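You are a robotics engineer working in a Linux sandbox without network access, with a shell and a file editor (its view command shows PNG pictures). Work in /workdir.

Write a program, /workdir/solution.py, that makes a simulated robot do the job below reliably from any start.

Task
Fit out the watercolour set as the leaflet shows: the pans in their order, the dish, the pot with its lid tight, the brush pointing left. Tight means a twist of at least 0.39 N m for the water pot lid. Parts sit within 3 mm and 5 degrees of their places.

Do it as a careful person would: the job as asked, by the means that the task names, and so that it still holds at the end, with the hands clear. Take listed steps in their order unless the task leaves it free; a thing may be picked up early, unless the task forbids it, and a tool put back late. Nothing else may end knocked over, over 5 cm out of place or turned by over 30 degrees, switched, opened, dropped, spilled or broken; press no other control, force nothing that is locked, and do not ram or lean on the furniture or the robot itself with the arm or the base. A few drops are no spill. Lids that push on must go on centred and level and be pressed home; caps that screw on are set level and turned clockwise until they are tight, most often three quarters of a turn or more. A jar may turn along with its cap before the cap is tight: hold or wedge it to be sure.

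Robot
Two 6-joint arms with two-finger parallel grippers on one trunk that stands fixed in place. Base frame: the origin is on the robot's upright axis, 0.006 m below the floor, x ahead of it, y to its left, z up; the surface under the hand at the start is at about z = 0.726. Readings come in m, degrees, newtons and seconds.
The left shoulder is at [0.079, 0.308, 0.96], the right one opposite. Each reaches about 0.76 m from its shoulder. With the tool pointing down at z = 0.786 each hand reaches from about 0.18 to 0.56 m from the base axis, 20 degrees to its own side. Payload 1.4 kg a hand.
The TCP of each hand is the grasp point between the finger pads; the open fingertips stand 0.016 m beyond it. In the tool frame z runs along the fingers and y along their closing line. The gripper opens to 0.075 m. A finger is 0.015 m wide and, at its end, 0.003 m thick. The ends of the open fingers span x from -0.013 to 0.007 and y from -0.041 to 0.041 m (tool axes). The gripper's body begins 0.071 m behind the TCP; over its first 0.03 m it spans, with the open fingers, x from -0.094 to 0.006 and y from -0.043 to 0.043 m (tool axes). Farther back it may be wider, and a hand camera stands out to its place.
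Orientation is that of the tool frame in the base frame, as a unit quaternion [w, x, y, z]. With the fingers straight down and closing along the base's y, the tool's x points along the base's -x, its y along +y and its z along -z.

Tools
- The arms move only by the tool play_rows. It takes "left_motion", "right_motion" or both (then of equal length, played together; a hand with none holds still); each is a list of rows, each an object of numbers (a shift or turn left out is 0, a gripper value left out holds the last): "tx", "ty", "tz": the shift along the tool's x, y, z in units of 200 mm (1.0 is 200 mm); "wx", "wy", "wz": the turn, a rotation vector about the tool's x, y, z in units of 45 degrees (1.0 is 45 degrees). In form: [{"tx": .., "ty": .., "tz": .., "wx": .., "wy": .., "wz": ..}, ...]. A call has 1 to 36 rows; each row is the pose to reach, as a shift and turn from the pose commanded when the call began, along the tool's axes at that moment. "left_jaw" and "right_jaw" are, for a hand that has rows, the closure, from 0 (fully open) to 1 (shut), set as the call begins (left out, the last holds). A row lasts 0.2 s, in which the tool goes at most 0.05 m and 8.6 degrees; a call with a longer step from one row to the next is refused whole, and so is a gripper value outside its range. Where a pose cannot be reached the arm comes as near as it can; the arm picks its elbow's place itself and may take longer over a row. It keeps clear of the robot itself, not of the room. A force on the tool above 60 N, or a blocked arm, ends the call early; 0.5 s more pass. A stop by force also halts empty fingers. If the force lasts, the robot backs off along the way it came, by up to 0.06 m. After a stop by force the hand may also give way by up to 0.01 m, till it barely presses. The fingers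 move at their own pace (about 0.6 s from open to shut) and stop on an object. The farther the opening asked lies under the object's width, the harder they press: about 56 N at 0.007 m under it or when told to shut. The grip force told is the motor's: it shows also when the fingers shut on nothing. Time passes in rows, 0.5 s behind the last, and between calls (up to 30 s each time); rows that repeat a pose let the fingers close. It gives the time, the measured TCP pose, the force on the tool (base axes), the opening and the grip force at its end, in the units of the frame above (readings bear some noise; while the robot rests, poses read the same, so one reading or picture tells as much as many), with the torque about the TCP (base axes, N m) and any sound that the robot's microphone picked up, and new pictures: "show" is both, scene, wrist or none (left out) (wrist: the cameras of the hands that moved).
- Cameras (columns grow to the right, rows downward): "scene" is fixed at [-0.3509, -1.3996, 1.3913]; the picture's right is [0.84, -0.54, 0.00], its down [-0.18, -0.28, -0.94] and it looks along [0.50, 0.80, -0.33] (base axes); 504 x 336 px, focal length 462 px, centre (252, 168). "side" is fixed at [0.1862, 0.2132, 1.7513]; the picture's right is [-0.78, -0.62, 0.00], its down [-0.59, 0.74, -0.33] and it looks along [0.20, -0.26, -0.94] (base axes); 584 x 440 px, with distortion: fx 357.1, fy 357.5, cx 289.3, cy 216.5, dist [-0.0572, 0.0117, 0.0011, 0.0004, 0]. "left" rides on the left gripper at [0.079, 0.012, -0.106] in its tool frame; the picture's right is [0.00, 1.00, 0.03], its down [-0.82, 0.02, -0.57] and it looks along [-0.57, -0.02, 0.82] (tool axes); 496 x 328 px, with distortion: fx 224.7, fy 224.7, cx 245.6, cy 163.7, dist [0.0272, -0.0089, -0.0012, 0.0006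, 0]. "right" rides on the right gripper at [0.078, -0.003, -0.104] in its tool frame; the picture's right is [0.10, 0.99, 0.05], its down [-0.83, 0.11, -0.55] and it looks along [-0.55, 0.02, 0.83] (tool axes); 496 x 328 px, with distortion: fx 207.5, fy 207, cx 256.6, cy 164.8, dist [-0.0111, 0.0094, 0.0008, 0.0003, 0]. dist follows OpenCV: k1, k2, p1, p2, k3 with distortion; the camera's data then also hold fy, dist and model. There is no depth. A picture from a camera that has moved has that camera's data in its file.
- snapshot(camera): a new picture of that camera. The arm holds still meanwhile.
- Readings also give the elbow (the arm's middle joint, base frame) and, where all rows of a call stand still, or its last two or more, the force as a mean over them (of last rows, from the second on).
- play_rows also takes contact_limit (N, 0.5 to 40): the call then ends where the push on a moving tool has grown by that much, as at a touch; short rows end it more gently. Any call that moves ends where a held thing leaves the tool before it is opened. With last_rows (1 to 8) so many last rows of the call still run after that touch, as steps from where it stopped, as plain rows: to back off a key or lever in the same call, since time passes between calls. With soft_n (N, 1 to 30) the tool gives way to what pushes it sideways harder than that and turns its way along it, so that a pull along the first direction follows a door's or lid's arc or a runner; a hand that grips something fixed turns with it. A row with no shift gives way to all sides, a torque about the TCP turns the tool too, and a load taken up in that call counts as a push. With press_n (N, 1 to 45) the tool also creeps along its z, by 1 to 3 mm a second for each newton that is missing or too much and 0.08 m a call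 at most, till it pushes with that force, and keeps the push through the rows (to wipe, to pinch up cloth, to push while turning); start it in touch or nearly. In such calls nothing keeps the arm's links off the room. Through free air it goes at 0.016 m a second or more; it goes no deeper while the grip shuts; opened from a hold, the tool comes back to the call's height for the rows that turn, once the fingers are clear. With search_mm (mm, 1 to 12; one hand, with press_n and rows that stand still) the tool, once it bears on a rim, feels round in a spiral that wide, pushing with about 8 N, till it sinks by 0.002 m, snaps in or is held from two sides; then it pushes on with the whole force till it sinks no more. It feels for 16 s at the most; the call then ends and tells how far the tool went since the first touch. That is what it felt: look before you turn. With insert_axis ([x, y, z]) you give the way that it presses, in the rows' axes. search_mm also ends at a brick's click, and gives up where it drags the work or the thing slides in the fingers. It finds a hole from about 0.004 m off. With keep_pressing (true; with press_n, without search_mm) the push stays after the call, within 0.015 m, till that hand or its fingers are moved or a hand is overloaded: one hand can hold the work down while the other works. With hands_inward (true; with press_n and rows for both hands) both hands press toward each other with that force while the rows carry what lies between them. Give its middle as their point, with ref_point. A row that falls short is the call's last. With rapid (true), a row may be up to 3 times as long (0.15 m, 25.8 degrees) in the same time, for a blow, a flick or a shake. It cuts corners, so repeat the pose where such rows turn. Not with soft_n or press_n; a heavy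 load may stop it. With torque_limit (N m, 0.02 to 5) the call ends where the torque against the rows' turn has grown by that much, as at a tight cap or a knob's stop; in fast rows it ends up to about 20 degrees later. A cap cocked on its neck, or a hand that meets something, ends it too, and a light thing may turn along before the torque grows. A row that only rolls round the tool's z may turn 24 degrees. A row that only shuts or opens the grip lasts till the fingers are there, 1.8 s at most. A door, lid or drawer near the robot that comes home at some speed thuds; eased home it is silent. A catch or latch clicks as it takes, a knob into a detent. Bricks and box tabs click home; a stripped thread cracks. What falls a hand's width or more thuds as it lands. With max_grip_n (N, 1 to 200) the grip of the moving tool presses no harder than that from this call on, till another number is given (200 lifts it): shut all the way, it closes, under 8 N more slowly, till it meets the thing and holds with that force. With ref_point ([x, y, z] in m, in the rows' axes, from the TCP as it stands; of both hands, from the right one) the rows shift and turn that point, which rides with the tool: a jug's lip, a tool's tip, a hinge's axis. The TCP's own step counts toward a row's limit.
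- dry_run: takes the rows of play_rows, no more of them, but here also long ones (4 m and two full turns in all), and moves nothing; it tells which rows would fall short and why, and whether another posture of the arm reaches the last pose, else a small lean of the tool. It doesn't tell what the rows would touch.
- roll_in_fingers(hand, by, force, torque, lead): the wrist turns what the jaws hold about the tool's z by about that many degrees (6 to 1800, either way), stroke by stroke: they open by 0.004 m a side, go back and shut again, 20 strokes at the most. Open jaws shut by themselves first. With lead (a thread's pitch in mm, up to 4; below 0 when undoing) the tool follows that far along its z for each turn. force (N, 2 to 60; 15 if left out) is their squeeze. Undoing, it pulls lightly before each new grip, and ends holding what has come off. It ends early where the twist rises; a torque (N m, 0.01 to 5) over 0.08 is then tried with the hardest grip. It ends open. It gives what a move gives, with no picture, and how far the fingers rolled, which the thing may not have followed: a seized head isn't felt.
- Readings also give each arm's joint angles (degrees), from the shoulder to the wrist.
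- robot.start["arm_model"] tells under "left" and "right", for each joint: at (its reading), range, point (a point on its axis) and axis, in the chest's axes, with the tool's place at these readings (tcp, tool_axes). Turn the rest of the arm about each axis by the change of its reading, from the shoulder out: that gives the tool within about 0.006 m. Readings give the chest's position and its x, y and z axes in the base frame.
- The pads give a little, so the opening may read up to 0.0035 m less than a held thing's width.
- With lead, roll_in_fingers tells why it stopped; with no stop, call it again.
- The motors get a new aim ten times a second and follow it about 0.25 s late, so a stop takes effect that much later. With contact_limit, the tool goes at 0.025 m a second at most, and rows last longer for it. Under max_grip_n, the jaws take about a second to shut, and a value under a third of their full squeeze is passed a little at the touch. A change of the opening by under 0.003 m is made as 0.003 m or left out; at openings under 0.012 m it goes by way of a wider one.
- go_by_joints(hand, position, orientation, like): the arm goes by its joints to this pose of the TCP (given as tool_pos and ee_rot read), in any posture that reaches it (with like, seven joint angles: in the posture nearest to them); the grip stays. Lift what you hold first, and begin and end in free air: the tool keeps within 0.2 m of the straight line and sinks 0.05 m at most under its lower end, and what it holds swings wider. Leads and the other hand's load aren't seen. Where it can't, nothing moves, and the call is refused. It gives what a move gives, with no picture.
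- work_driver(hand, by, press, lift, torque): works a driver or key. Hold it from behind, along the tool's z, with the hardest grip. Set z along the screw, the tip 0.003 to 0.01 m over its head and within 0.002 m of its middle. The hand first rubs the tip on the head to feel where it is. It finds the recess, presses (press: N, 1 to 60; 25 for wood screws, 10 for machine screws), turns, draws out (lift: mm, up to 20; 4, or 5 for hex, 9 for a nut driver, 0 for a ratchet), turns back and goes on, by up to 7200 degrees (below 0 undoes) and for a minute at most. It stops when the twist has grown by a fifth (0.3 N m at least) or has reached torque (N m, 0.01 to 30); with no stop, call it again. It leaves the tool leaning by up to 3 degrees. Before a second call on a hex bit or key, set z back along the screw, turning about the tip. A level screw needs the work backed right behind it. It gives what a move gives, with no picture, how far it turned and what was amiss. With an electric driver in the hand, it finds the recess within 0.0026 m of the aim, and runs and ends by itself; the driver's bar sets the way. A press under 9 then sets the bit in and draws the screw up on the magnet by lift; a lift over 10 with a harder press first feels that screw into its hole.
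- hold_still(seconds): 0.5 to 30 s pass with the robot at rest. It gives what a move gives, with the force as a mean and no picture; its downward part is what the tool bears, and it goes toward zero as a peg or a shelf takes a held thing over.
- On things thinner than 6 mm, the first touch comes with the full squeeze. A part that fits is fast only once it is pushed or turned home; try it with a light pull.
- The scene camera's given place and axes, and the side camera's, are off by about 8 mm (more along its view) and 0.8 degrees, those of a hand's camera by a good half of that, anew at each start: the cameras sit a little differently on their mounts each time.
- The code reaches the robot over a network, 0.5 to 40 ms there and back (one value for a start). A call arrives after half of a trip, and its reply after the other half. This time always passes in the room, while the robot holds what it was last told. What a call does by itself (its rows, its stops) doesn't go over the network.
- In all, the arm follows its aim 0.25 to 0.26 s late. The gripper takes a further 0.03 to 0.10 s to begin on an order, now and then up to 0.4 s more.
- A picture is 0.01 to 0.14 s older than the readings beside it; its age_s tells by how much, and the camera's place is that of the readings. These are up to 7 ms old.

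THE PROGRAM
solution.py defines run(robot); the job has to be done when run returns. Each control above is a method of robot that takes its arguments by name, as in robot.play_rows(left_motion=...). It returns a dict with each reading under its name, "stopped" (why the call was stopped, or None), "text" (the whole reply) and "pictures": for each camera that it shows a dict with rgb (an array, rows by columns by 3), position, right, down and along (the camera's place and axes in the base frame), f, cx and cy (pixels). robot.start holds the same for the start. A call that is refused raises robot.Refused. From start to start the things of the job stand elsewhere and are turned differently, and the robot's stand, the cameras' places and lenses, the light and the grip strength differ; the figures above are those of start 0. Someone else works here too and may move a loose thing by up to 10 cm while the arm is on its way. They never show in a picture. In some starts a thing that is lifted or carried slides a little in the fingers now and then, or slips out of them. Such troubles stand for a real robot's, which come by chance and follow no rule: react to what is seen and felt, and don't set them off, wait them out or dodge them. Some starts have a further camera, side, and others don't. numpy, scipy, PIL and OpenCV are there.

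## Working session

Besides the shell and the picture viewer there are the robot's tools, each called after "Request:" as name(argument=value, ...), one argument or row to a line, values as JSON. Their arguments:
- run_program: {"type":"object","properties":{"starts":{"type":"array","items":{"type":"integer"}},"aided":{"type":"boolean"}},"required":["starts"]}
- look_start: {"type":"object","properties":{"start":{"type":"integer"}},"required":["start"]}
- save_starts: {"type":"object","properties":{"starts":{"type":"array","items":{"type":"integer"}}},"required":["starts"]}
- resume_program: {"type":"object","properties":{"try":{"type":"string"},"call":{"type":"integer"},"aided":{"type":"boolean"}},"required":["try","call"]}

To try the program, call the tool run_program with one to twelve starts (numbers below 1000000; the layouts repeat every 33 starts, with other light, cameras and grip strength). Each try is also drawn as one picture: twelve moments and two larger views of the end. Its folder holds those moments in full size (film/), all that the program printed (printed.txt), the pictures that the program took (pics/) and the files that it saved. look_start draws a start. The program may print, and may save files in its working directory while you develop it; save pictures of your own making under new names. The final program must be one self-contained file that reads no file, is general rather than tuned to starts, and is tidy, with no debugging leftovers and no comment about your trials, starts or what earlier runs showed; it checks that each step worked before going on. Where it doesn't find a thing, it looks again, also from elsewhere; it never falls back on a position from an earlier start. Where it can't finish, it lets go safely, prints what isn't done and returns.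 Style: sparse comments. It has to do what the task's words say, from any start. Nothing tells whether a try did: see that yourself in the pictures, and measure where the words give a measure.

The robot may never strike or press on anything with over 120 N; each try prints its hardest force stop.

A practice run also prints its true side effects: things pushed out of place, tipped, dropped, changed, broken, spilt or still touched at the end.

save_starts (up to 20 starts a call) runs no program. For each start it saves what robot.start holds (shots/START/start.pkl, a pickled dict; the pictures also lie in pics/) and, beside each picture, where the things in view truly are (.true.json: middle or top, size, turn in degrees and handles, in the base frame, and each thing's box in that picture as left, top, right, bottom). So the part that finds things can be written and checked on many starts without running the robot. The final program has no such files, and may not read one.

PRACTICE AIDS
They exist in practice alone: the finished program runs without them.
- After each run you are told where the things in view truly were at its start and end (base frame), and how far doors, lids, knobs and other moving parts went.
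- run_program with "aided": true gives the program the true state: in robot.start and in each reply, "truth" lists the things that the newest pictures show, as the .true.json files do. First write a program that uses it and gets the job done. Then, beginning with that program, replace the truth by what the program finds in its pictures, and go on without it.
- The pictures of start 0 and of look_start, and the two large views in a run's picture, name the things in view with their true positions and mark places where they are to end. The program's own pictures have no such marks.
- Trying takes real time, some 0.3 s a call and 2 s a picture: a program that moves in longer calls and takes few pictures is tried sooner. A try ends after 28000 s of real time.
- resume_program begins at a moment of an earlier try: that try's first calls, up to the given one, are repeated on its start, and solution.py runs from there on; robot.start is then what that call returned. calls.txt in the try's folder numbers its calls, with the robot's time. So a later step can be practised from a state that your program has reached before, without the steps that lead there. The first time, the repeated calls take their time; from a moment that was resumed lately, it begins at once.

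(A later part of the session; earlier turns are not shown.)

```bash
cd /workdir/dev; cat src/90_job.py; cat src/85_handle.py
```

```text
# ---------------------------------------------------------------- the job

PATIENCE = 8  # mishaps with one part before it is given up


class Job(Closer):
    def find_holder_again(self):
        near = self.nearest_hand(self.holder[:3, 3])
        for (distance, roll), hand in itertools.product(((0.26, 0), (0.33, -40), (0.33, 40)), (near, self.other(near))):
            for view in self.tour(hand, [hand.aimed(self.holder[:3, 3], distance, roll)]):
                if (fit := self.spot_holder(view)) is not None:
                    return self.set_holder(fit.T)
        raise Trouble("the holder wasn't found again")

    def inspect(self, part):
        """See whether the part sits in its place, from more than one side if need be."""
        seat = self.holder @ part.seat(self.k)
        hand, seen = self.nearest_hand(seat[:3, 3]), None
        for view in self.tour(hand, [hand.aimed(seat[:3, 3], 0.17 + 0.7 * part.half[0] * MM, roll, 5) for roll in (0, -45, 45)]):
            with contextlib.suppress(Trouble):
                self.check_seat(view, part)
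                seen = part.T
                if part.home is not None and (part not in self.pans or part.unlike[self.pans.index(part)] < 0.12):
                    break
        if seen is None:
            raise Trouble("the %s isn't at its place" % part.name)
        part.T = seen

    def back_off(self, hand):
        """Lift the hand out of the work, with what it still holds."""
        hand.play([hand.command] * 7)
        for part, hold in hand.carried.items():
            part.T = part.upright.T = hand.T @ hold
        if hand.gap < 6 * MM:
            hand.carried.clear()
        if not hand.carried:
            hand.set_jaw(hand.gap + 7 * MM)
        if hand.T[2, 3] < self.table + 0.11:
            hand.step(EZ * 0.035, 4 * MM)

    def recover(self, part):
        """After a mishap: get clear, and see anew where the holder and the part are."""
        for hand in self.hands:
            self.back_off(hand)
        at_seat = part.T is not None and norm(gap_between(part.T, self.target(part))[:2]) < 0.015
        self.find_holder_again()
        if hand := self.holding(held := part.as_it_lies):
            return self.watch(hand, held, 12 * MM) if part.failures % 2 else self.stand(hand, held)
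        if at_seat:
            with contextlib.suppress(Trouble):
                return self.inspect(part)
        self.search([part])

    def in_the_way(self, part):
        """Another part that lies on this one's seat."""
        middle = part.box(self.target(part), self.k)[0][:3, 3]
        points = np.vstack([middle, middle + 0.8 * (apply(self.target(part), part.points(self.k)) - middle)])
        loose = (other for other in self.parts if other is not part and other.home is None and other.T is not None)
        return next((other for other in loose if clearance(points, [other.box(other.T, self.k)]) < 0), None)

    def advance(self, part):
        """Bring the part one stage nearer to being fitted."""
        loose, spot = part is self.jar and not self.tight, None
        for hand in self.hands:
            for other in set(hand.carried) - {part}:
                self.stand(hand, other)
        if part.T is None:
            self.search([part])
        if part.as_it_lies is not part:
            return self.turn_up(part.as_it_lies)
        if loose and part.home is not None:
            self.screw_down()
        elif not self.holding(part):
            spot = self.take(part)
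        if loose and self.snug:
            self.tighten(self.holding(part))
        if spot is None and not self.in_the_way(part):
            self.put(self.holding(part), part)
        else:
            self.stand(self.holding(part), part, spot)

    def undone(self):
        if self.lid in self.parts and self.lid.home is not None:
            self.parts[9:11], self.jar.T, self.jar.home = [self.jar], self.lid.T, self.lid.home
        return [part for part in self.parts if part.home is None or part is self.jar and not self.tight]

    def next_part(self):
        """What a hand holds, or else the first part that is still to do. A pan that gives trouble waits for the other pans."""
        todo = [part for part in self.undone() if part.failures < PATIENCE and (part is not self.lid or self.pot.home is not None)]
        first = min(todo, key=lambda part: part.failures // 3 if part in self.pans else np.inf, default=None)
        before = [part for part in todo if self.holding(part)] + [part for part in todo if part is self.in_the_way(first)]
        return next(iter(before), first)

    def give_up(self, part):
        if hand := self.holding(part):
            for spot in (None, part.taken_from):
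                with contextlib.suppress(Trouble):
                    return self.stand(hand, part, spot)
            self.let_go(hand, part)

    def work(self):
        upset = None
        for _ in range(120):
            part = upset if upset in self.parts else self.next_part()
            if part is None:
                break
            try:
                self.recover(part) if upset else self.advance(part)
                upset = None
            except Trouble as trouble:
                note('TROUBLE', trouble)
                part.failures += 1
                part.failed_holds.append(part.last_hold)
                upset = part if part.failures <= PATIENCE else None
            if part.failures >= PATIENCE and not upset:
                self.give_up(part.as_it_lies)

    def survey(self):
        views = self.calibrate()
        self.read_leaflet(views)
        with contextlib.suppress(Trouble):
            self.search(self.parts, views)

    def review(self):
        self.find_holder_again()
        for part in self.parts:
            if part.home is not None:
                with contextlib.suppress(Trouble):
                    self.inspect(part)
        self.sort_colours()

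    def sort_colours(self):
        """Pans that were taken for one another trade their places on the map, and are to be fitted anew."""
        cost, seen = np.array([pan.unlike for pan in self.pans]).T, [(pan.T, pan.unlike) for pan in self.pans]
        note('colours', np.diag(cost))
        for i, j in zip(*linear_sum_assignment(cost - 0.05 * np.eye(len(cost)))):
            if i != j:
                (self.pans[i].T, self.pans[i].unlike), self.pans[i].home, self.pans[i].failures = seen[j], None, 0

    def withdraw(self, hand):
        for part in list(hand.carried):
            self.give_up(part)
        self.park(hand)


def run(robot):
    job = Job(robot)
    try:
        job.survey()
        for _ in range(3):
            if job.next_part() is not None:
                job.work()
                note('REVIEW')
                job.review()
    except (Trouble, robot.Refused) as trouble:
        print("Stopped early:", trouble)
    for hand in job.hands:
        with contextlib.suppress(Trouble, robot.Refused):
            job.withdraw(hand)
    undone = [part.name + " (lid not tight)" * (part is job.jar and not job.tight) for part in job.undone()]
    print("Not done: " + ", ".join(undone) if undone else "The set is fitted out.")
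# ---------------------------------------------------------------- taking and putting

SWEEPS = (1, 1.15, 1.35)  # how widely each attempt slides a part into its seat


def within(d, across, height, degrees):
    return norm(d[:2]) < across * MM and abs(d[2]) < height * MM and norm(d[3:]) < degrees * DEG


def across_sight(view, A, B):
    """How far two poses lie apart across the line of sight, where a picture is exact, and along it."""
    sight, d = unit(A[:3, 3] - view.T[:3, 3]), B[:3, 3] - A[:3, 3]
    return norm(np.cross(d, sight)), d @ sight


def way_out(tool):
    """Upward, within the plane between the jaws."""
    return unit(EZ - tool[2, 1] * tool[:3, 1])


class Handler(Planner):
    def set_holder(self, T):
        self.holder = T
        for part in self.parts:
            if part.home is not None:
                part.T = T @ part.home

    def follow_holder(self, view):
        free = view.free.copy()
        for part in self.parts:
            if part.T is not None and part.home is None and self.on_holder(part.T[:3, 3]) > -0.02:
                blank(view, apply(part.T, part.points(self.k)))
        fit = closest(self.fit_holder(view, reach) for reach in (0, 8 * MM))
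        if fit.support < 0.8:
            fit = closest([fit, self.fit_holder(view, 18 * MM, np.arange(-6, 7, 2) * DEG)])
        if fit.support < 0.74:
            fit = closest([fit] + [self.fit_holder(view, 16 * MM, higher=z * MM) for z in (-12, -8, -4, 4, 8, 12)])
        view.free = free
        note('holder', fit.support, fit.least, fit.count, gap_between(self.holder, fit.T) / U)
        if fit.support < (0.42 if within(gap_between(self.holder, fit.T), 4, 3, 1.5) else 0.58) or fit.count < 30:
            raise Trouble("the holder isn't where it was")
        self.set_holder(fit.T)

    def tilted(self, view, part, shape, fit):
        """The best fit with the tilt set free. A held part can only turn about the closing line."""
        fits = [fit_pose(view, shape, fit.T, spread(part.give, part.play), reaches=(5, 4, 3, 2, 1.5))]
        if fit.support < 0.78:
            tilts = np.vstack([ring((0, 0, 0), a, ANY, n)[:, :3] for a, n in ((15, 6), (30, 10))]) * (part.play > 1)
            if self.holding(part):
                tilts = np.outer((-30, -20, -10, 10, 20, 30), view.tool[:3, 1] @ part.T[:3, :3])
            fits += [fit_pose(view, shape, part.T @ turn(tilt * DEG), spread(part.give, part.play / 2), 0.01, plane=view.T)
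                     for tilt in tilts]
        return closest([fit] + [f for f in fits if f.support > 0.7 and f.least > 0.5
                                and unit(apply(inv(f.T), view.T[:3, 3]))[2] > 0.15])

    def match(self, view, part, edges_of, search):
        def shape(eye):
            model = edges_of(eye, self.k)
            P = apply(part.T, model[:, :3])
            return model[(self.on_holder(P) < 0) | (apply(inv(self.holder), P)[:, 2] > 2.5 * MM)]

        held = self.holding(part)
        turns = np.array([0, -3, 3, -6, 6]) * DEG if part.period and search > 5 * MM else (0,)
        searches = [(0, view.T), (search, view.T)] + [(search, np.eye(4))] * (not held)
        fit = closest(fit_pose(view, shape, part.T, spread(part.give, part.play * EZ + 0.03), reach, turns, plane=plane)
                      for reach, plane in searches)
        loose = fit if part is self.brush and not held else self.tilted(view, part, shape, fit)
        note(part.name, fit.support, fit.least, fit.count, gap_between(part.T, fit.T) / U, 'loose', loose.closeness - fit.closeness, slope(inv(fit.T) @ loose.T) / DEG)
        return loose if slope(inv(fit.T) @ loose.T) > 3 * DEG and loose.closeness > fit.closeness + 0.16 else fit

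    def follow(self, view, part, search, trust=1.0):
        """Bring the part's pose up to date. A change along the line of sight counts only as far as it is trusted."""
        fit = Fit(part.T)
        for shape in part.shapes():
            if fit.support < 0.75:
                fit = max(fit, self.match(view, part, shape, search), key=lambda f: f.support + f.least + 0.1 * (f is fit))
        if fit.support < 0.55 or fit.count < 20 or fit.least < 0.35 and part is not self.brush:
            note('UNSEEN', part.name)
            raise Trouble("the %s isn't where it was" % part.name)
        across, along = across_sight(view, part.T, fit.T)
        if slope(inv(fit.T) @ part.T) > 2.5 * DEG:
            part.T = fit.T
        elif trust or across > 0.7 * MM:
            most = across + trust * abs(along)
            part.T = shift(unit(part.T[:3, 3] - view.T[:3, 3]) * (np.clip(along, -most, most) - along)) @ fit.T

    def watch(self, hand, part, search=5 * MM, trust=0.3):
        """Look at the part. A held one that can't be made out counts as unmoved while the fingers feel it."""
        view = hand.look()
        if part not in hand.carried:
            self.follow(view, part, search, trust)
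        elif hand.gap < 6 * MM:
            raise Trouble("the %s slipped out" % part.name)
        else:
            part.T = view.tool @ hand.carried[part]
            with contextlib.suppress(Trouble):
                self.follow(view, part, search, trust)
            hand.carried[part] = inv(view.tool) @ part.T
        return view

    def take(self, part):
        """Pick the part up. Returns the spot to stand it on if it can't go straight home."""
        for _ in range(3):
            hand, grip, tool, spot = self.plan(part)
            planned, hold = part.T, inv(part.T) @ tool
            self.travel(hand, hand.raised(tool, 0.05 + part.bite * MM), OPEN)
            self.watch(hand, part, 18 * MM, 1.0)
            if within(gap_between(planned, part.T), 8, 8, 5):
                break
        self.close_on(hand, part, hold, grip)
        hand.step(EZ * 0.026, 4 * MM)
        self.watch(hand, part, 8 * MM)
        return spot

    def close_on(self, hand, part, hold, grip, from_above=True):
        def goal(above):
            return hand.raised(shift(way_out(part.T @ hold) * above * MM) @ part.T @ hold, 0)

        for above, height in [(part.bite + 10, 4)] * from_above + [(0, 1.3)]:
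            # With the jaws one over the other, a run-up would bring the lower one against the part.
            go = hand.move if above or abs(goal(0)[2, 1]) < 0.35 else hand.creep
            for _ in range(5):
                go(goal(above), opening=grip.opening)
                with contextlib.suppress(() if above and part.failures < 3 else Trouble):
                    self.watch(hand, part)
                d = gap_between(hand.T, goal(above))
                note('reach', above, d / U)
                if within(d, 2.5, height, 2):
                    break
                if part is self.brush and not above and d[2] < -3.5 * MM:  # the fingertips have met the ground
                    hold = inv(part.T) @ shift(0, 0, 0.5 * MM - d[2]) @ part.T @ hold
            if not within(d, 6, 4, 6):
                raise Trouble("the %s is out of reach" % part.name)
        self.on_rests &= part is not self.brush
        hand.set_jaw(0, 5, max_grip_n=part.squeeze)
        note('gap', hand.gap * 1000, grip.width * 1000)
        if abs(hand.gap - grip.width + 1.5 * MM) > 3.5 * MM:
            raise Trouble("the fingers missed the %s" % part.name)
        hand.carried[part], part.home, part.taken_from = part.clamped(inv(hand.T) @ part.T), None, part.T

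    def let_go(self, hand, part):
        part.T = hand.T @ hand.carried[part]
        hand.carried.clear()
        hand.set_jaw(hand.gap + 7 * MM, 4)
        hand.step(way_out(hand.T) * (part.bite + 10) * MM, 4 * MM)
        hand.step(EZ * 0.025, 0.01)
        boxes = self.boxes(part)
        hand.set_jaw(next((gap for gap in (OPEN, 0.055) if clearance(apply(hand.T, hand.body(gap)), boxes) > 4 * MM), hand.gap))

    def as_held(self, hand, part):
        return Grip(inv(hand.carried[part]), hand.gap, 0, 3 * MM)

    def stand(self, hand, part, spot=None):
        """Stand the part on the spot, or on another if the hand can't reach that one as it holds the part."""
        held = self.as_held(hand, part)
        if spot is None or self.easiest(hand, part, held, spot)[0] > 5:
            holds, costs = self.ways_home(part)
            found = (self.stopover(part, [(hand, held)] + after)[1] for after in ([holds[costs.argmin()]], []))
            spot = next((T for T in found if T is not None), None)
            if spot is None:
                raise Trouble("there is no room to put the %s down" % part.name)
        tool = self.easiest(hand, part, held, spot)[1]
        spot = tool @ hand.carried[part]
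        self.travel(hand, hand.raised(tool, 0.012))
        self.watch(hand, part, 8 * MM)
        tool = spot @ inv(hand.carried[part])
        hand.move(shift(0, 0, 6 * MM) @ tool)
        hand.creep(shift(0, 0, -MM) @ tool)
        self.let_go(hand, part)
        part.T = part.upright.T = levelled(part.T)

    def turn_up(self, fallen):
        """Give a fallen part a quarter turn, or first lay it where that can be done."""
        spot = self.take(fallen)
        hand, part = self.holding(fallen), fallen
        if spot is None:
            hold = min((hand.carried[fallen] @ S @ fallen.quarter(self.k) for S in fallen.turns()), key=lambda T: T[2, 2])
            part = fallen.upright.as_it_lies = fallen.righted
            hand.carried, part.T = {part: hold}, hand.T @ hold
        self.stand(hand, part, spot)

    def look_down(self, hand, part):
        """See the held part and the holder below it. Under the lid, see whether the pot stands or has come along."""
        view = self.watch(hand, part, 8 * MM)
        self.follow_holder(view)
        if part not in (self.lid, self.jar):
            return

        def wall(T, depth):
            toward = unit(apply(inv(T), view.T[:3, 3]) * [1, 1, 0])
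            return np.median(redness(colours_at(view, T, (toward * POT_R - np.outer(depth + np.arange(8), EZ)) * self.k)))

        seat = self.holder @ self.pot.seat(self.k)
        blank(view, apply(part.T, self.lid.points(self.k)))
        fit = fit_pose(view, lambda eye: pot_shape(eye, self.k), seat, spread(3, 1), 4 * MM)
        stands = fit.support - 0.4 * wall(seat, 24) > 0.77
        note('stands', part.name, fit.support, wall(seat, 24), wall(part.T, 30))
        if part is self.jar and stands:
            self.parts[9:10], self.snug, self.tight = [self.pot, self.lid], False, False
            self.pot.T, self.pot.home, self.lid.T, self.lid.home = seat, self.pot.seat(self.k), part.T, None
            hand.carried[self.lid] = hand.carried.pop(part)
            raise Trouble("the lid hasn't caught the thread")
        if part is self.lid and not stands:
            self.pot.home = None
            if wall(part.T, 30) < 0.05:
                self.parts[9:11], self.jar.T, self.jar.home = [self.jar], part.T, None
                hand.carried[self.jar] = hand.carried.pop(part)
            raise Trouble("the pot has left its seat")

    def insert(self, hand, part):
        """Dip one edge of the part into its seat, slide that edge to the wall, and stand the part upright there."""
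        k, sunk = self.k, part.sunk(self.k)
        cost, tool = self.easiest(hand, part, self.as_held(hand, part), self.target(part), 1)
        if cost == np.inf:
            return False
        S = inv(self.target(part)) @ tool @ hand.carried[part]

        def goal(entry, above, push=0.0, share=0.0):
            way, tilt = entry
            edge = part.low_edge(way, k)
            return (self.holder @ part.seat(k, above) @ edge @ pose(rot(tilt * share), way * push * MM) @ inv(edge) @ S
                    @ inv(hand.carried[part]))

        def place(way=np.zeros(3)):
            """Where the foot, or its edge on that side, is as seen from the mouth of the seat."""
            edge = part.low_edge(way, k)
            return (inv(self.holder @ part.seat(k, 0) @ edge) @ hand.T @ hand.carried[part] @ inv(S) @ edge)[:3, 3]

        def look():
            self.follow_holder(self.watch(hand, part, trust=0))
            foot = shift(0, 0, -part.height * k); note('AT', gap_between(part.seat(k, 0) @ foot, inv(self.holder) @ part.T @ inv(S) @ foot) / U, 'F', hand.reply[hand.name + '_contact_force'])

        def attempt(entry, hover, *path):
            for _ in range(5):
                hand.move(goal(entry, *hover))
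                look()
                if within(gap_between(hand.T, goal(entry, *hover)), 1.3, 1.2, 1.2):
                    break
            note('TRY', part.name, entry[0], 'off', gap_between(goal(entry, *hover), hand.T)[:3] @ self.holder[:3, :3] / MM)
            for stage in path:
                hand.creep(goal(entry, *stage))
                note('stage', gap_between(goal(entry, stage[0], 0, stage[2]), hand.T)[:3] @ self.holder[:3, :3] / MM, place(entry[0])[2] * 1000)
                if place(entry[0])[2] > min(stage[0] + 6.5 * MM, 2 * MM):
                    return False
            for _ in range(5):
                before = place()[2]
                hand.creep(goal(entry, max(before - 4 * MM, -sunk - 0.7 * MM), part.push))
                note('sink', before * 1000, place()[2] * 1000)
                if not MM - sunk < place()[2] < before - MM:
                    break
            with contextlib.suppress(Trouble):
                look()
                # Only a part that is in its seat stays in the same place whichever way it is pushed.
                caught = any(norm(place() - end) < 0.8 * MM and entry[0] @ way < -0.5 for way, end in ends)
                ends.append((entry[0], place()))
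                return place()[2] < (-0.7 * MM if caught else 2.2 * MM - 0.8 * sunk) and abs(place()[0]) < part.leeway * MM

        boxes, entries = self.boxes(part), part.entries((inv(self.target(part)) @ tool @ hand.mount)[:3, 3])
        back = (inv(self.holder) @ self.holder_at_first @ part.seat(k) - part.seat(k))[:3, 3]
        efforts = [self.effort(hand, goal(entry, 0, 0, 1), hand.gap, boxes, 1) - entry[0] @ back / 0.03 for entry in entries]
        entries = [entries[i] for i in np.argsort(efforts) if efforts[i] <= min(efforts) + 4]
        note('entry', entries[0][0], cost, np.array(efforts))
        self.travel(hand, hand.raised(goal(entries[0], 0, 0, 1), 0.024))
        ends = []
        for n, (wide, path) in enumerate(zip(SWEEPS, part.paths)):
            entry = entries[(n + part.failures) % len(entries)]
            self.look_down(hand, part)
            at_rest = self.holder
            done = attempt(entry, *[(above * MM, push * wide, share) for above, push, share in path])
            self.set_holder(at_rest)
            note('DONE', done)
            if done:
                return True
            hand.step(EZ * (0.026 - min(place()[2], 0)), 3 * MM)
        self.look_down(hand, part)
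        return False

    def check_seat(self, view, part):
        """Note where the part lies at its seat, and whether that is home."""
        part.T, part.home = self.holder @ part.seat(self.k), None
        self.follow_holder(view)
        part.T = seat = self.holder @ part.seat(self.k)
        self.follow(view, part, 8 * MM)
        if part in self.pans:
            if not part.check(view, part.T, self.k):
                raise Trouble("the %s isn't in its pocket" % part.name)
            part.unlike = min(part.unlike, paint_costs([tint_of(view, part.T, self.k)])[:, 0], key=min)
        across, along = across_sight(view, seat, part.T)
        turned = min(norm(rotvec(inv(seat @ S) @ part.T) * (part.play > 1)) for S in part.turns())
        note('HOME', part.name, across * 1000, along * 1000, turned / DEG, gap_between(part.seat(self.k), inv(self.holder) @ part.T)[:3] * 1000)
        if part is self.brush:
            across, turned = max(across / 2.5, abs(apply(inv(seat), part.T[:3, 3])[0])), 2 * turned
        if across < 1.7 * MM and abs(along) < 0.028 * norm(seat[:3, 3] - view.T[:3, 3]) and turned < 4 * DEG:
            part.home = inv(self.holder) @ part.T

    def put(self, hand, part):
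        if not self.insert(hand, part):
            self.stand(hand, part)
            raise Trouble("the %s doesn't go in" % part.name)
        self.let_go(hand, part)
        self.check_seat(hand.look(), part)
```

```bash
cd /workdir/dev; cat src/65_parts.py src/70_bench.py
```

```text
# ---------------------------------------------------------------- parts

TIP = np.array([0.5, 0, 10.15]) * MM  # the middle of the fingertip, which reaches TIP_R beyond it
TIP_R = 5.85 * MM


def grip_pose(depth, pitch, yaw=0.0, along=0.0):
    """The tool in a part's frame, its tips reaching this deep and leaning about the closing line."""
    corner = TIP_R * (np.cos(pitch) + abs(np.sin(pitch)) + 1) / 2
    return shift(along, 0, corner - depth) @ turn(EZ * yaw) @ turn(-EY * pitch) @ pose(DOWN) @ shift(-TIP)


class Grip:
    def __init__(self, T, width, cost, spare=7 * MM, neat=True):
        self.T, self.width, self.cost, self.opening, self.neat = T, width, cost, width + 2 * spare, neat


class Part:
    """A round part. Its frame lies in the middle of its top; sizes are in mm at scale 1.

    rim is where its foot meets the mouth of its seat, in the holder's frame; from there it sinks by depth.
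    Each of paths leads the low edge of its tilted foot in: height over the rim, push past its place, share of the tilt."""
    period, tries, plain, vague, tip, squeeze, push, leeway = 0.0, 6, 0.55, 0, 11.0, 40, 1.5, 6
    give, play = 6, np.array([12, 12, 0.03])  # how freely a fit may shift it along its axes, and turn it about them

    def __init__(self, name):
        self.name, self.T, self.home, self.taken_from = name, None, None, None
        self.failures, self.last_hold, self.failed_holds = 0, None, []
        self.upright, self.as_it_lies, self.falls = self, self, []

    def shape(self, eye, k):
        return self.outline(eye, k)

    def shapes(self):
        return [self.shape]

    def guesses(self, view, T, k):
        return [T]

    def turns(self):
        """The turns that leave the part looking the same."""
        return [turn(EZ * a * DEG) for a in range(0, 360, 15)]

    def entries(self, sight):
        """Ways to slide it into its seat, each with the tilt that goes with it. The camera is least sure along its sight."""
        return [(way, np.cross(EZ, way) * self.tip * DEG) for way in np.outer((1, -1), unit(sight * [1, 1, 0]))]

    def low_edge(self, way, k):
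        return shift((np.sign(self.tip) * way * (*self.half, 0) - self.height * EZ) * k)

    def clamped(self, T):
        """Its pose in the tool's frame, once the jaws have centred and squared it."""
        return pose(swing(T[:3, 2], T[:3, 2] * [1, 0, 1]) @ T[:3, :3], T[:3, 3] * [1, 0, 1])

    def grips(self, k):
        return [Grip(grip_pose(self.bite * MM, pitch * DEG), 2 * self.half[1] * k, ((pitch - 8) / 30) ** 2)
                for pitch in (-30, -20, -10, 0, 10, 20, 28, 35, 42, 48)]

    def box(self, T, k):
        return T @ shift(0, 0, -self.height / 2 * k), np.r_[self.half, self.height / 2] * k, not self.period

    def points(self, k):
        T, half, is_round = self.box(np.eye(4), k)
        rim = ring((0, 0, 0), half[0], ANY, 12) if is_round else rectangle((0, 0, 0), *half[:2], ANY, 7 * MM, 0, -3 * MM)
        return apply(T, np.vstack([rim[:, :3] + side * half[2] * EZ for side in (-1, 1)]))

    def sunk(self, k):
        """How deep in its seat the part is let go, with the fingertips clear of the holder."""
        return min(self.depth * k, self.height * k - (self.bite + 2) * MM)

    def seat(self, k, above=None):
        """The part's pose in the holder's frame: seated, or with its foot this high above the rim."""
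        return shift(np.add(self.rim, (0, 0, self.height)) * k + EZ * (-self.depth * k if above is None else above))


class Pan(Part):
    half, height, depth, bite = (PAN_X, PAN_Y), PAN_Z, 6.0, 6.3
    period, tries, plain, play = np.pi, 24, 0.75, np.array([12, 12, 8])
    paths = [((4, -2.2, 1), (-2.9, -2.2, 1), (-4.2, 3, 1), (-5.5, 5.5, 0.5), (-6.5, 8, 0.45), (-6, 6, 0))] * 2
    paths.append(((4, -2.2, 0.6), (-4.5, -2.2, 0.6), (-5.5, 4, 0.6), (-6.5, 7, 0.5), (-6, 5, 0)))
    check = staticmethod(looks_like_pan)

    def __init__(self, paint):
        super().__init__(paint + " pan")
        ink = np.array(PAINTS[paint]) - 0.8
        self.paint, self.ink, self.rim = paint, 1.2 * ink / np.abs(ink).sum(), None
        self.unlike = np.full(len(PAINTS), 0.15)  # how unlike each paint it looked in its plainest view

    def outline(self, eye, k):
        return paint_shape(eye, k, self.ink)

    def shape(self, eye, k):
        return pan_shape(eye, k, self.ink)

    def shapes(self):
        return [self.shape, functools.partial(backlit_pan_shape, ink=self.ink)]

    def turns(self):
        return [np.eye(4), turn(EZ * np.pi)]

    def entries(self, sight):
        return [(np.array([x, y, 0]), np.array([-7 * y, 11 * x, 0]) * DEG) for x, y in itertools.product((-1, 1), repeat=2)]

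    def clamped(self, T):
        across = T[:3, np.abs(T[1, :2]).argmax()]
        return pose(swing(across, across * EY) @ T[:3, :3], T[:3, 3] * [1, 0, 1])

    def grips(self, k):
        """By the ends or by the sides; a far pan also nearer to one edge, or askew so that the jaws square it."""
        grips = []
        for yaw, half, near, cost in ((0, PAN_Y, 5, 0), (90, PAN_X, 12, 0.5)):
            ways = [(pitch, 0, 0) for pitch in (-34, -30, -20, -10, 0, 10, 20, 28, 35, 42)]
            ways += itertools.product((-36, -32, -26), [-near], [0])
            ways += itertools.product((30, 34, 38, 41, 44, 47, 50), [near], (0, -18, 18))
            for pitch, along, askew in ways:
                T = turn(EZ * yaw * DEG) @ grip_pose(self.bite * MM, pitch * DEG, askew * DEG, -along * MM)
                grips.append(Grip(T, 2 * half * k, ((pitch - 8) / 30) ** 2 + cost + 0.6 * bool(along) + 2 * bool(askew),
                                  (5 + 6 * bool(askew)) * MM, not along))
        return grips


class PalePan(Pan):
    """Glare can make the paint as light as the rim. Then only the outer outline shows."""

    def outline(self, eye, k):
        return pan_top_shape(k)


class Dish(Part):
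    half, height, depth, bite, rim = (DISH_R, DISH_R), DISH_Z, 5.5, 9.0, (*DISH_SEAT, 0)
    outline, shape, check = staticmethod(dish_shape), staticmethod(shaded_dish_shape), staticmethod(looks_like_dish)
    paths = [((4, -2.6, 0.6), (-4.5, -2.6, 0.6), (-5.5, 4, 0.55), (-6.3, 8.5, 0.3), (-6, 6.5, 0))] * 2
    paths.append(((4, -2.4, 1), (-2.6, -2.4, 1), (-4.2, 3.5, 1), (-5.5, 5.5, 0.4), (-6.3, 7, 0.3), (-6, 5.5, 0)))


class Pot(Part):
    half, height, depth, bite, rim = (POT_R, POT_R), POT_Z, 13.4, 25.0, (*POT_SEAT, 0)
    outline, check, squeeze = staticmethod(pot_shape), staticmethod(looks_like_pot), 200
    paths = [((4, -2.6, 1), (-3, -2.6, 1), (-7, -2.2, 1), (-9, 3, 1), (-9.5, 3, 0))] * 3


class Lid(Part):
    half, height, depth, bite, rim = (LID_R, LID_R), LID_Z, 5.8, 9.0, (*POT_SEAT, POT_Z - Pot.depth)
    outline, check, tip, squeeze, push = staticmethod(lid_shape), staticmethod(looks_like_lid), -10, 200, 0.5
    paths = [((4, -3, 1), (-2.9, -3, 1), (-4, 2.8, 1), (-4.3, 2.5, 0))] * 3

    def shape(self, eye, k):
        return glossy_lid_shape(eye, k)

    def sunk(self, k):
        return self.depth * k


class Jar(Part):
    """The pot with its lid screwed on."""
    half, height, depth, bite, rim, squeeze = Lid.half, JAR_Z, Pot.depth, Lid.bite, Pot.rim, Lid.squeeze
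    outline, check, paths = staticmethod(jar_shape), staticmethod(looks_like_lid), Pot.paths


class Brush(Part):
    """Its frame lies in its middle."""
    half, height, depth, bite, rim = (96.4, BRUSH_R), BRUSH_R, 6.0, 7.0, (19.8, CRADLE_Y, CRADLE_Z)
    period, leeway, paths = 2 * np.pi, 1.3, [((4, 0, 0), (-3, 0, 0))] * 3
    give, play = np.array([6, 6, 1]), np.array([0.03, 6, 8])
    outline, check = staticmethod(brush_shape), staticmethod(looks_like_brush)

    def sunk(self, k):
        return self.depth * k

    def guesses(self, view, T, k):
        """Either way round, about the middle of the red stretch."""
        xs = np.arange(-100, 160, 2.0)
        red = np.tanh(redness(view.sample(view.project(apply(T, np.outer(xs, EX) * k)))))
        middle = xs[np.convolve(red, np.ones(65), "same").argmax()]
        return [T @ shift(middle * k, 0, 0) @ turn(EZ * a) @ shift(-31 * k, 0, 0) for a in (0, np.pi)]

    def turns(self):
        return [turn(EX * a * DEG) for a in range(-48, 49, 8)]

    def entries(self, sight):
        return [(np.zeros(3), np.zeros(3))]

    def clamped(self, T):
        x = unit(T[:3, 0] * [1, 0, 1])
        y = -np.sign(x[0]) * EY
        return pose(np.column_stack([x, y, np.cross(x, y)]), T[:3, 3] * [1, 0, 1])

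    def grips(self, k):
        """The camera looks down on the ferrule or on the end of the handle. Off its rests it allows only a short bite."""
        ways = itertools.product(((0, 0), (np.pi, 28 * k)), (-15, 0, 10, 20, 30, 38), (0, 3))
        return [Grip(shift(x, 0, 0) @ grip_pose((self.bite - less) * MM, pitch * DEG, yaw), 2 * BRUSH_R * k,
                     ((pitch - 8) / 30) ** 2 + 0.4 * less + 0.2 * bool(x)) for (yaw, x), pitch, less in ways]

    def box(self, T, k):
        return T, np.r_[self.half, BRUSH_R] * k, False


class Fallen(Part):
    """A part that has fallen over. Its frame lies in its middle; a quarter turn that brings x up makes it the righted one."""
    period, vague, play, grasp, clamped = 2 * np.pi, 14, Pan.play, (5, 0, 5), Pan.clamped

    def __init__(self, righted, size, leans=(-40, 54), yaw=0.0):
        super().__init__("fallen " + righted.upright.name)
        self.righted, self.upright, self.leans, self.yaw = righted, righted.upright, leans, yaw
        self.half, self.height, self.bite, self.squeeze = size[:2], size[2], size[2] + 5, righted.squeeze
        self.upright.falls.append(self)

    def quarter(self, k):
        return shift(self.half[0] * k * EX * (self.righted is self.upright)) @ turn(EY * np.pi / 2) @ turn(EZ * self.yaw)

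    def guesses(self, view, T, k):
        return [T, T @ turn(EZ * np.pi)]

    def turns(self):
        return [np.eye(4)]

    def grips(self, k):
        """Leaning toward the side that is to come up, or from above to lay it elsewhere."""
        ways = [(np.pi * (pitch > 0), pitch) for pitch in self.leans] + list(itertools.product((0, np.pi), (-20, 0, 20, 35)))
        return [Grip(shift(np.array(self.grasp) * k) @ turn(EZ * yaw) @ turn(-EY * pitch * DEG) @ pose(DOWN) @ shift(-TIP),
                     2 * self.half[1] * k, 0, neat=pitch in self.leans) for yaw, pitch in ways]

    def box(self, T, k):
        return T, np.r_[self.half, self.height] * k, False


class FallenPan(Fallen):
    """On a side or an end, with the paint toward +x."""
    plain, tries = 0.7, 8

    def outline(self, eye, k):
        model = hull(np.array(list(itertools.product((-k, k), repeat=3))) * (*self.half, self.height), eye, WHITER)
        model[model[:, 2] < -0.5 * self.height * k, 9:12] = ANY
        return model

    def face(self, view, T, k, normal):
        spots = np.array(list(itertools.product((-0.5, 0, 0.5), repeat=3))) * (1 - np.abs(normal)) + normal
        return colours_at(view, T, spots * (*self.half, self.height) * k) / view.hand.white

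    def white_on_top(self, view, T, k):
        top = self.face(view, T, k, EZ)
        return is_white(np.median(top, 0)) and top.std(0).mean() < 0.045

    def check(self, view, T, k):
        toward = unit(apply(inv(T), view.T[:3, 3]))[0]
        top, side = (np.median(self.face(view, T, k, normal), 0) + 0.01 for normal in (EZ, np.sign(toward) * EX))
        return self.white_on_top(view, T, k) and abs(toward) > 0.2 and (np.min(side / top) < 0.42) == (toward > 0)


class UpturnedPan(FallenPan):
    period, turns, guesses, check = np.pi, Pan.turns, Part.guesses, FallenPan.white_on_top


class FallenPot(Fallen):
    """On its side, with its top toward +x."""
    grasp, play = (3, 0, -1), np.array([0.03, 12, 8])

    def __init__(self, righted, profile):
        super().__init__(righted, (righted.height / 2, POT_R, POT_R), (-40, 50, 54))
        self.profile = profile

    def outline(self, eye, k):
        rings = [ring((0, 0, self.half[0] - depth), radius, ANY, 48)[:, 2::-1] for depth, radius in self.profile]
        model = hull(np.vstack(rings), eye / k, TEALER)
        depth = self.half[0] - model[:, 0]
        model[:, 1:3] = unit(model[:, 1:3]) * np.interp(depth, *self.profile.T)[:, None]
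        model[(depth < LID_Z) & (self.profile is WHOLE_JAR), 9:13] = 0, 0, 0, 1
        return scaled(model, k)

    def check(self, view, T, k):
        return is_teal(*np.median(colours_at(view, T, ring((-4, 0, 0), 12, ANY, 24) * k), 0))


def distances(points, box):
    """How far the points lie from a box or an upright cylinder; below 0 inside it."""
    T, half, is_round = box
    P = np.abs(apply(inv(T), points))
    if is_round:
        P[..., 0], P[..., 1] = norm(P[..., :2]), 0
    P -= half
    return norm(np.maximum(P, 0)) + np.minimum(P.max(-1), 0)


def clearance(points, boxes, margin=0.0):
    return min((np.min(distances(points, box) - margin) for box in boxes), default=np.inf)
# ---------------------------------------------------------------- what lies where

# Outlooks: bearing, distance from the arm's base, height, pitch.
HIGH = ((20, 0.34, 0.96, 0), (-15, 0.32, 0.98, 0), (-45, 0.36, 0.96, 0), (-50, 0.24, 0.98, 0), (-25, 0.17, 0.93, -12),
        (15, 0.17, 0.93, -12))
LOW = ((-22, 0.21, 0.87, -8), (-22, 0.32, 0.87, 0), (-22, 0.43, 0.88, 0), (-12, 0.47, 0.9, 10), (14, 0.47, 0.9, 10),
       (20, 0.41, 0.9, 0), (20, 0.32, 0.88, 0), (20, 0.21, 0.87, -8))
WIDE = ((-38, 0.33, 0.87, 0), (-36, 0.46, 0.88, 10), (-22, 0.55, 0.88, 22), (0, 0.55, 0.88, 22), (16, 0.55, 0.88, 22),
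        (32, 0.44, 0.88, 5), (40, 0.3, 0.87, 0), (0, 0.4, 0.86, 0), (0, 0.28, 0.86, -5))


class Bench:
    def __init__(self, robot):
        self.hands = [Hand(robot, name) for name in ("left", "right")]
        self.pans = [Pan(paint) for paint in PAINTS]
        self.pan_samples = self.pans[:1] + self.pans[3:5] + [PalePan("yellow")]
        self.dish, self.pot, self.lid, self.brush = Dish("dish"), Pot("pot"), Lid("lid"), Brush("brush")
        self.jar, self.snug, self.tight, self.on_rests = Jar("closed pot"), False, False, True
        self.parts = self.pans + [self.dish, self.pot, self.lid, self.brush]
        for pan in self.pans:
            UpturnedPan(FallenPan(pan, (PAN_Z / 2, PAN_Y, PAN_X)), (PAN_X, PAN_Y, PAN_Z / 2), (50, -36))
            FallenPan(pan, (PAN_Z / 2, PAN_X, PAN_Y), yaw=np.pi / 2)
        FallenPot(self.pot, WHOLE_POT)
        FallenPot(self.jar, WHOLE_JAR)
        self.holder, self.holder_at_first, self.board, self.k = None, None, None, MM

    @property
    def table(self):
        return self.board[2, 3] - BOARD_Z * self.k

    @property
    def sheet(self):
        """The plane in which the leaflet leans, behind the board."""
        return self.board @ shift(BOARD_X * self.k + 0.025, 0, 0) @ pose(rot(EY * 20 * DEG) @ np.array([-EY, EZ, -EX]).T)

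    def inside(self, slab, half, p):
        """How far inside the outline of the board or the holder a point lies."""
        return np.min(np.array(half) * self.k - np.abs(apply(inv(slab), p)[..., :2]), -1)

    def on_board(self, p):
        return self.inside(self.board, (BOARD_X, BOARD_Y), p)

    def on_holder(self, p):
        return self.inside(self.holder, (HOLDER_X, HOLDER_Y), p)

    def ground(self, p):
        if self.on_holder(p) > 0:
            return self.holder[2, 3]
        return self.board[2, 3] if self.on_board(p) > 0 else self.table

    def level(self, part, p):
        """The height of the part's frame when it lies at p. The brush starts out on two rests."""
        raised = part is self.brush and self.on_rests and (part.T is None or norm(p[:2] - part.T[:2, 3]) < 0.025)
        return self.ground(p) + (REST_Z if raised else part.height) * self.k

    def boxes(self, *without):
        """All that a hand must keep clear of."""
        k, without = self.k, [part.upright for part in without]
        slab = lambda T, *half: (T @ shift(0, 0, -half[2] * k), np.array(half) * k, False)
        fixed = [slab(shift(0, 0, self.table), 2000, 2000, 100), slab(self.board, BOARD_X, BOARD_Y, 20),
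                 slab(self.holder, HOLDER_X, HOLDER_Y, 20), slab(self.sheet @ shift(0.07, 0.1, 0.01), 260, 190, 50),
                 slab(self.board @ shift(0.07, -BOARD_Y * k - 0.14, 0.08), 100, 80, 50), *self.hands[0].trunk, self.hands[1].trunk[1]]
        fixed += [slab(self.holder @ shift(np.array([x, CRADLE_Y, CRADLE_Z]) * k), 5, 10, 7) for x in CRADLE_XS]
        return fixed + [part.box(part.T, k) for part in self.parts if part.T is not None and part not in without]

    def travel(self, hand, goal, opening=None, alone=True):
        """Up, across and down, no higher than what lies between demands."""
        if alone:
            self.park(self.other(hand))
        start, ends = hand.command, (hand.true(hand.command), goal)
        if self.board is None:
            heights, boxes = [max(T[2, 3] for T in ends)], []
        else:
            heights, boxes = min(T[2, 3] for T in ends) + np.arange(0, 0.2, 0.015), self.boxes(*hand.carried)
        points = np.vstack([hand.body(opening or hand.gap)] + [apply(T, part.points(self.k)) for part, T in hand.carried.items()])
        best = -np.inf, None
        for z in heights:
            arc = hand.arc(*[hand.read(hand.raised(T, max(z - T[2, 3], 0))) for T in ends])
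            free = clearance(np.array([apply(hand.true(read), points) for read in arc]), boxes)
            free = min(free, *(hand.spare(read, opening or hand.gap) + 0.01 for read in arc))
            if free > best[0] + 2 * MM:
                best = free, arc
            if free > 0.015:
                break
        arc, end = best[1], hand.read(goal)
        rows = hand.between(start, arc[0], 0.015) + arc + arc[-1:] + hand.between(arc[-1], end, 0.015) + [end] * 2
        hand.play(rows, opening)

    def park(self, hand):
        if norm(gap_between(hand.T, hand.home)[:3]) > 0.04:
            self.travel(hand, hand.home, alone=False)

    def other(self, hand):
        return self.hands[hand is self.hands[0]]

    def holding(self, part):
        return next((hand for hand in self.hands if part in hand.carried), None)

    def tour(self, hand, poses):
        for T in poses:
            if T is not None:
                with contextlib.suppress(Trouble):
                    self.travel(hand, hand.raised(T, 0), None if hand.carried else OPEN)
                yield hand.look()

    def holder_edges(self, eye):
        """The edges of the holder and of what sits in it, evenly spread in the picture and without the hidden ones."""
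        seated = [part for part in self.parts if part.home is not None]
        models = [holder_shape(eye, self.k)]
        for i, part in enumerate(seated):
            at = part.seat(self.k)[:3, 3]
            if part in self.pans + [self.dish] and unit(eye - at)[2] > 0.33:
                top = part.outline(eye - at, self.k)
                models.append(scaled(top[top[:, 2] > -2 * MM][::2 if part is self.dish else 3], 1, at))
                models[-1][:, 12] = 30 + i
        model = np.vstack(models)
        apart = norm(np.diff(unit(model[:, :3] - eye), axis=0, prepend=0))
        model = model[np.diff(np.floor(np.cumsum(np.minimum(apart / 0.012, 1))), prepend=0) > 0]
        sight = model[:, None, :3] + unit(eye - model[:, None, :3]) * np.arange(0, 0.08, 4 * MM)[:, None]
        shown = np.ones(len(model), bool)
        for i, part in enumerate(seated):
            shown &= (distances(sight, part.box(part.home, self.k)).min(1) > 1.8 * MM) | (model[:, 12] == 30 + i)
        return model[shown]

    def fit_holder(self, view, search=8 * MM, turns=(0,), higher=0.0):
        return fit_pose(view, self.holder_edges, shift(0, 0, higher) @ self.holder, spread(8, 2), search, turns,
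                        reaches=(8, 6) * bool(search) + (4, 3, 2, 1.5))

    def spot_holder(self, view):
        """The whole holder, near where it was or anywhere in the view; None if it isn't plainly there."""
        seats = [seat for seat, part in ((8, self.dish), (9, self.pot)) if part.home is None]
        if self.holder is None:
            return find_holder(view, 0.75, self.k, self.holder_edges, seats)
        fit = self.fit_holder(view, 12 * MM)
        return fit if whole_holder(fit, seats) else find_holder(view, self.holder[2, 3], self.k, self.holder_edges, seats)

    def calibrate(self):
        """Find holder and board, and learn from many views of them where the hands truly are."""
        def keep(view, fit):
            if fit is not None:
                eye = inv(fit.T) @ view.T
                view.eye, self.holder = pose(eye, eye[:3, 3] / self.k), fit.T

        def learn(board):
            self.holder, board, self.k = learn_errors(self.hands, views, self.holder, board, self.k)
            for view in views:
                view.hand.locate(view)
            return board

        views = []
        for aside in (0, -14, 14):
            for hand in self.hands:
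                seen = list(self.tour(hand, [hand.polar(bearing + aside, *rest) for bearing, *rest in HIGH]))
                hand.learn_mount(seen)
                for view in map(hand.locate, seen):
                    keep(view, self.spot_holder(view))
                views += seen
            if self.holder is not None:
                break
        else:
            raise Trouble("the holder wasn't found")
        learn(np.eye(4))
        for hand in self.hands[::-1]:
            aims = ((0.33, 0, 0), (0.27, -55, 0), (0.22, -30, 10), (0.2, 0, 0), (0.22, 40, 15), (0.26, 70, 0))
            for view in self.tour(hand, (hand.aimed(self.holder[:3, 3], *aim) for aim in aims)):
                keep(view, self.spot_holder(view))
                views.append(view)
                learn(np.eye(4))
            for view in self.tour(hand, [hand.polar(*outlook) for outlook in LOW]):
                fit = self.fit_holder(view)
                keep(view, fit if whole_holder(fit) else None)
                views.append(view)
        learn(np.eye(4))
        board = find_board(views, self.holder[2, 3] - HOLDER_Z * self.k, self.k)
        if board is None:
            raise Trouble("the work board wasn't found")
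        for _ in range(2):
            for view in views:
                view.grazing = board_rays(view, board, self.k)
            board = learn(board)
        self.board, self.holder_at_first = board, self.holder
        return views

    def read_leaflet(self, views):
        """Give each pan the pocket in which the leaflet shows its colour."""
        hand = self.hands[1]
        closer = (hand.aimed(apply(self.sheet, (x, 0.06, 0)), 0.27, 0, 30) for x in (0.2, 0.1, 0.28, 0, -0.1))
        readings = [paint_costs(tints) for view in views if (tints := read_panel(view, self.sheet)) is not None]
        for view in self.tour(hand, closer) if len(readings) < 2 else ():
            if (tints := read_panel(view, self.sheet)) is not None:
                readings.append(paint_costs(tints))
        if not readings:
            print("The leaflet couldn't be read: the pans go in the order of the colour wheel.")
        pockets = linear_sum_assignment(sum(readings))[1] if readings else range(8)
        note('leaflet', len(readings), pockets)
        for pan, pocket in zip(self.pans, pockets):
            pan.rim = pocket_middle(pocket)

    def groups(self, views, samples, anywhere):
        """Sightings of parts like these, gathered by place: (weight, pose, tint), the best supported first."""
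        def possible(view, p):
            return ((anywhere or self.on_holder(p) < 0.01) and norm(p[:2] - self.board[:2, 3]) < 0.62
                    and clearance(np.linspace(p, view.T[:3, 3], 20), leaflet) > -0.01)

        seen, leaflet = [], self.boxes()[3:4]
        levels = [self.table + 6 * MM] + [self.holder[2, 3] - 3 * MM] * anywhere
        for n, (view, part) in enumerate(itertools.product(views, samples)):
            if part not in view.found:
                view.found[part] = [fit for z in levels for fit in sightings(view, part, z, self.k, possible)]
                if n % 20 == 19:
                    view.hand.play([view.hand.command])
            for fit in view.found[part]:
                p, behind = (view.on_plane(view.project(fit.T[:3, 3]), self.level(part, fit.T[:3, 3]) - z) for z in (0, 0.012))
                if possible(view, p) and abs(fit.T[2, 3] - p[2]) < 0.02:
                    weight = (fit.support * fit.least) ** 2 * min(1.5, (0.3 / norm(p - view.T[:3, 3])) ** 2)
                    seen.append((weight, pose(rot(EZ * heading(fit.T)), p), tint_of(view, fit.T, self.k), view.hand, behind))
        main = max(self.hands, key=lambda hand: sum(s[0] for s in seen if s[3] is hand))
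        groups, out = [], []
        for s in sorted(seen, key=lambda s: -s[0]):
            group = next((g for g in groups if norm(g[0][1][:2, 3] - s[1][:2, 3]) < 0.024), None)
            groups.append([s]) if group is None else group.append(s)
        for group in sorted(groups, key=lambda g: -sum(s[0] for s in g)):
            # The shaded wall of a part can pass for another part in front of it.
            group = [s for s in group if all(norm(s[4][:2] - T[:2, 3]) > 0.014 for _, T, _ in out)]
            if group:
                weights = np.array([s[0] for s in group])
                T = pose(group[0][1], np.average([s[1][:3, 3] for s in group], 0, weights ** 3))
                # Glare only ever adds white, so the deeper tints are the truer ones.
                plain = [s for s in group if s[3] is main and norm(s[1][:3, 3] - T[:3, 3]) < 0.01] or group
                tints = sorted((s[2] for s in plain), key=min)
                out.append((weights.sum(), T, np.median(tints[:len(tints) // 2 + 1], 0)))
        return out

    def assign(self, views, wanted, anywhere, last=False):
        """Set the poses of the wanted parts from the views. Returns those that weren't plainly found.

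        As a last resort a faint sighting will do, or a stray pan of any colour."""
        found = []
        for kin, samples in [(self.pans, self.pan_samples)] + [([part], [part]) for part in self.parts[8:]]:
            if not set(kin) & set(wanted):
                continue
            groups = [g for g in self.groups(views, samples, anywhere) if g[0] > 0.8 and not (kin is self.pans and is_white(g[2]))]
            cost = np.full((len(kin), len(groups) + len(kin)), 0.8)
            for (i, part), (j, (weight, T, tint)) in itertools.product(enumerate(kin), enumerate(groups)):
                unlike = (kin is self.pans) * paint_costs([tint])[i, 0]
                cost[i, j] = 0.6 / (1 + weight) + (0.6 * np.tanh(unlike / 0.6) if last else unlike)
                if part not in wanted and part.T is not None:
                    stayed = norm(part.T[:2, 3] - T[:2, 3]) < 0.018
                    cost[i, j] += -1 if stayed else 0.08 + (part.home is not None)
            for i, j in zip(*linear_sum_assignment(cost)):
                if j < len(groups) and kin[i] in wanted:
                    kin[i].T, kin[i].as_it_lies = groups[j][1], kin[i]
                    found += [kin[i]] * bool(last or groups[j][0] > 0.8 * len(samples))
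                    note('assign', kin[i].name, cost[i, j], (groups[j][0], groups[j][1][:3, 3] * 1000, groups[j][2]))
        return [part for part in wanted if part not in found]

    def lies_fallen(self, views, part):
        """Whether the views show the part fallen over; if so, note how."""
        seen = [(weight, T, fallen) for fallen in part.falls for weight, T, _ in self.groups(views, [fallen], True)]
        weight, T, fallen = max(seen, key=lambda s: s[0], default=(0, None, None))
        note('fallen', part.name, weight, fallen and (fallen.height, T[:3, 3] * 1000, heading(T) / DEG))
        if weight > 2:
            part.as_it_lies, part.T, fallen.T = fallen, T, T
        return weight > 2

    def nearest_hand(self, p):
        return min(self.hands, key=lambda hand: norm(p[:2] - hand.chain.base[:2]) - bool(hand.carried))

    def search(self, wanted, views=()):
        """Look for these parts: in the views at hand, around where they last were, then all over the table."""
        views, anew, rounds, anywhere = list(views), [], [], not views
        missing = self.assign(views, wanted, anywhere)
        for p in (np.r_[part.T[:2, 3], self.board[2, 3] + 0.02] for part in missing if part.T is not None):
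            hand = self.nearest_hand(p)
            rounds.insert(0, (hand, [hand.aimed(p, 0.24, roll) for roll in (-30, 0, 30)]))
            rounds.append((hand, [hand.aimed(q, 0.2) for q in ring(p, 0.1, ANY, 6)[:, :3] if q[0] > 0.22]))
        hands = self.hands if set(missing) & set(self.pans) else self.hands[::-1]
        rounds += [(hand, [hand.polar(*outlook) for outlook in tour]) for tour in (WIDE, LOW) for hand in hands]
        for n, (hand, poses) in enumerate(rounds, 1):
            if missing:
                anew += self.tour(hand, poses)
                missing = [part for part in self.assign(views + anew, wanted, anywhere, n == len(rounds))
                           if not self.lies_fallen(anew, part)]
        if missing:
            raise Trouble("not found: " + ", ".join(part.name for part in missing))
```

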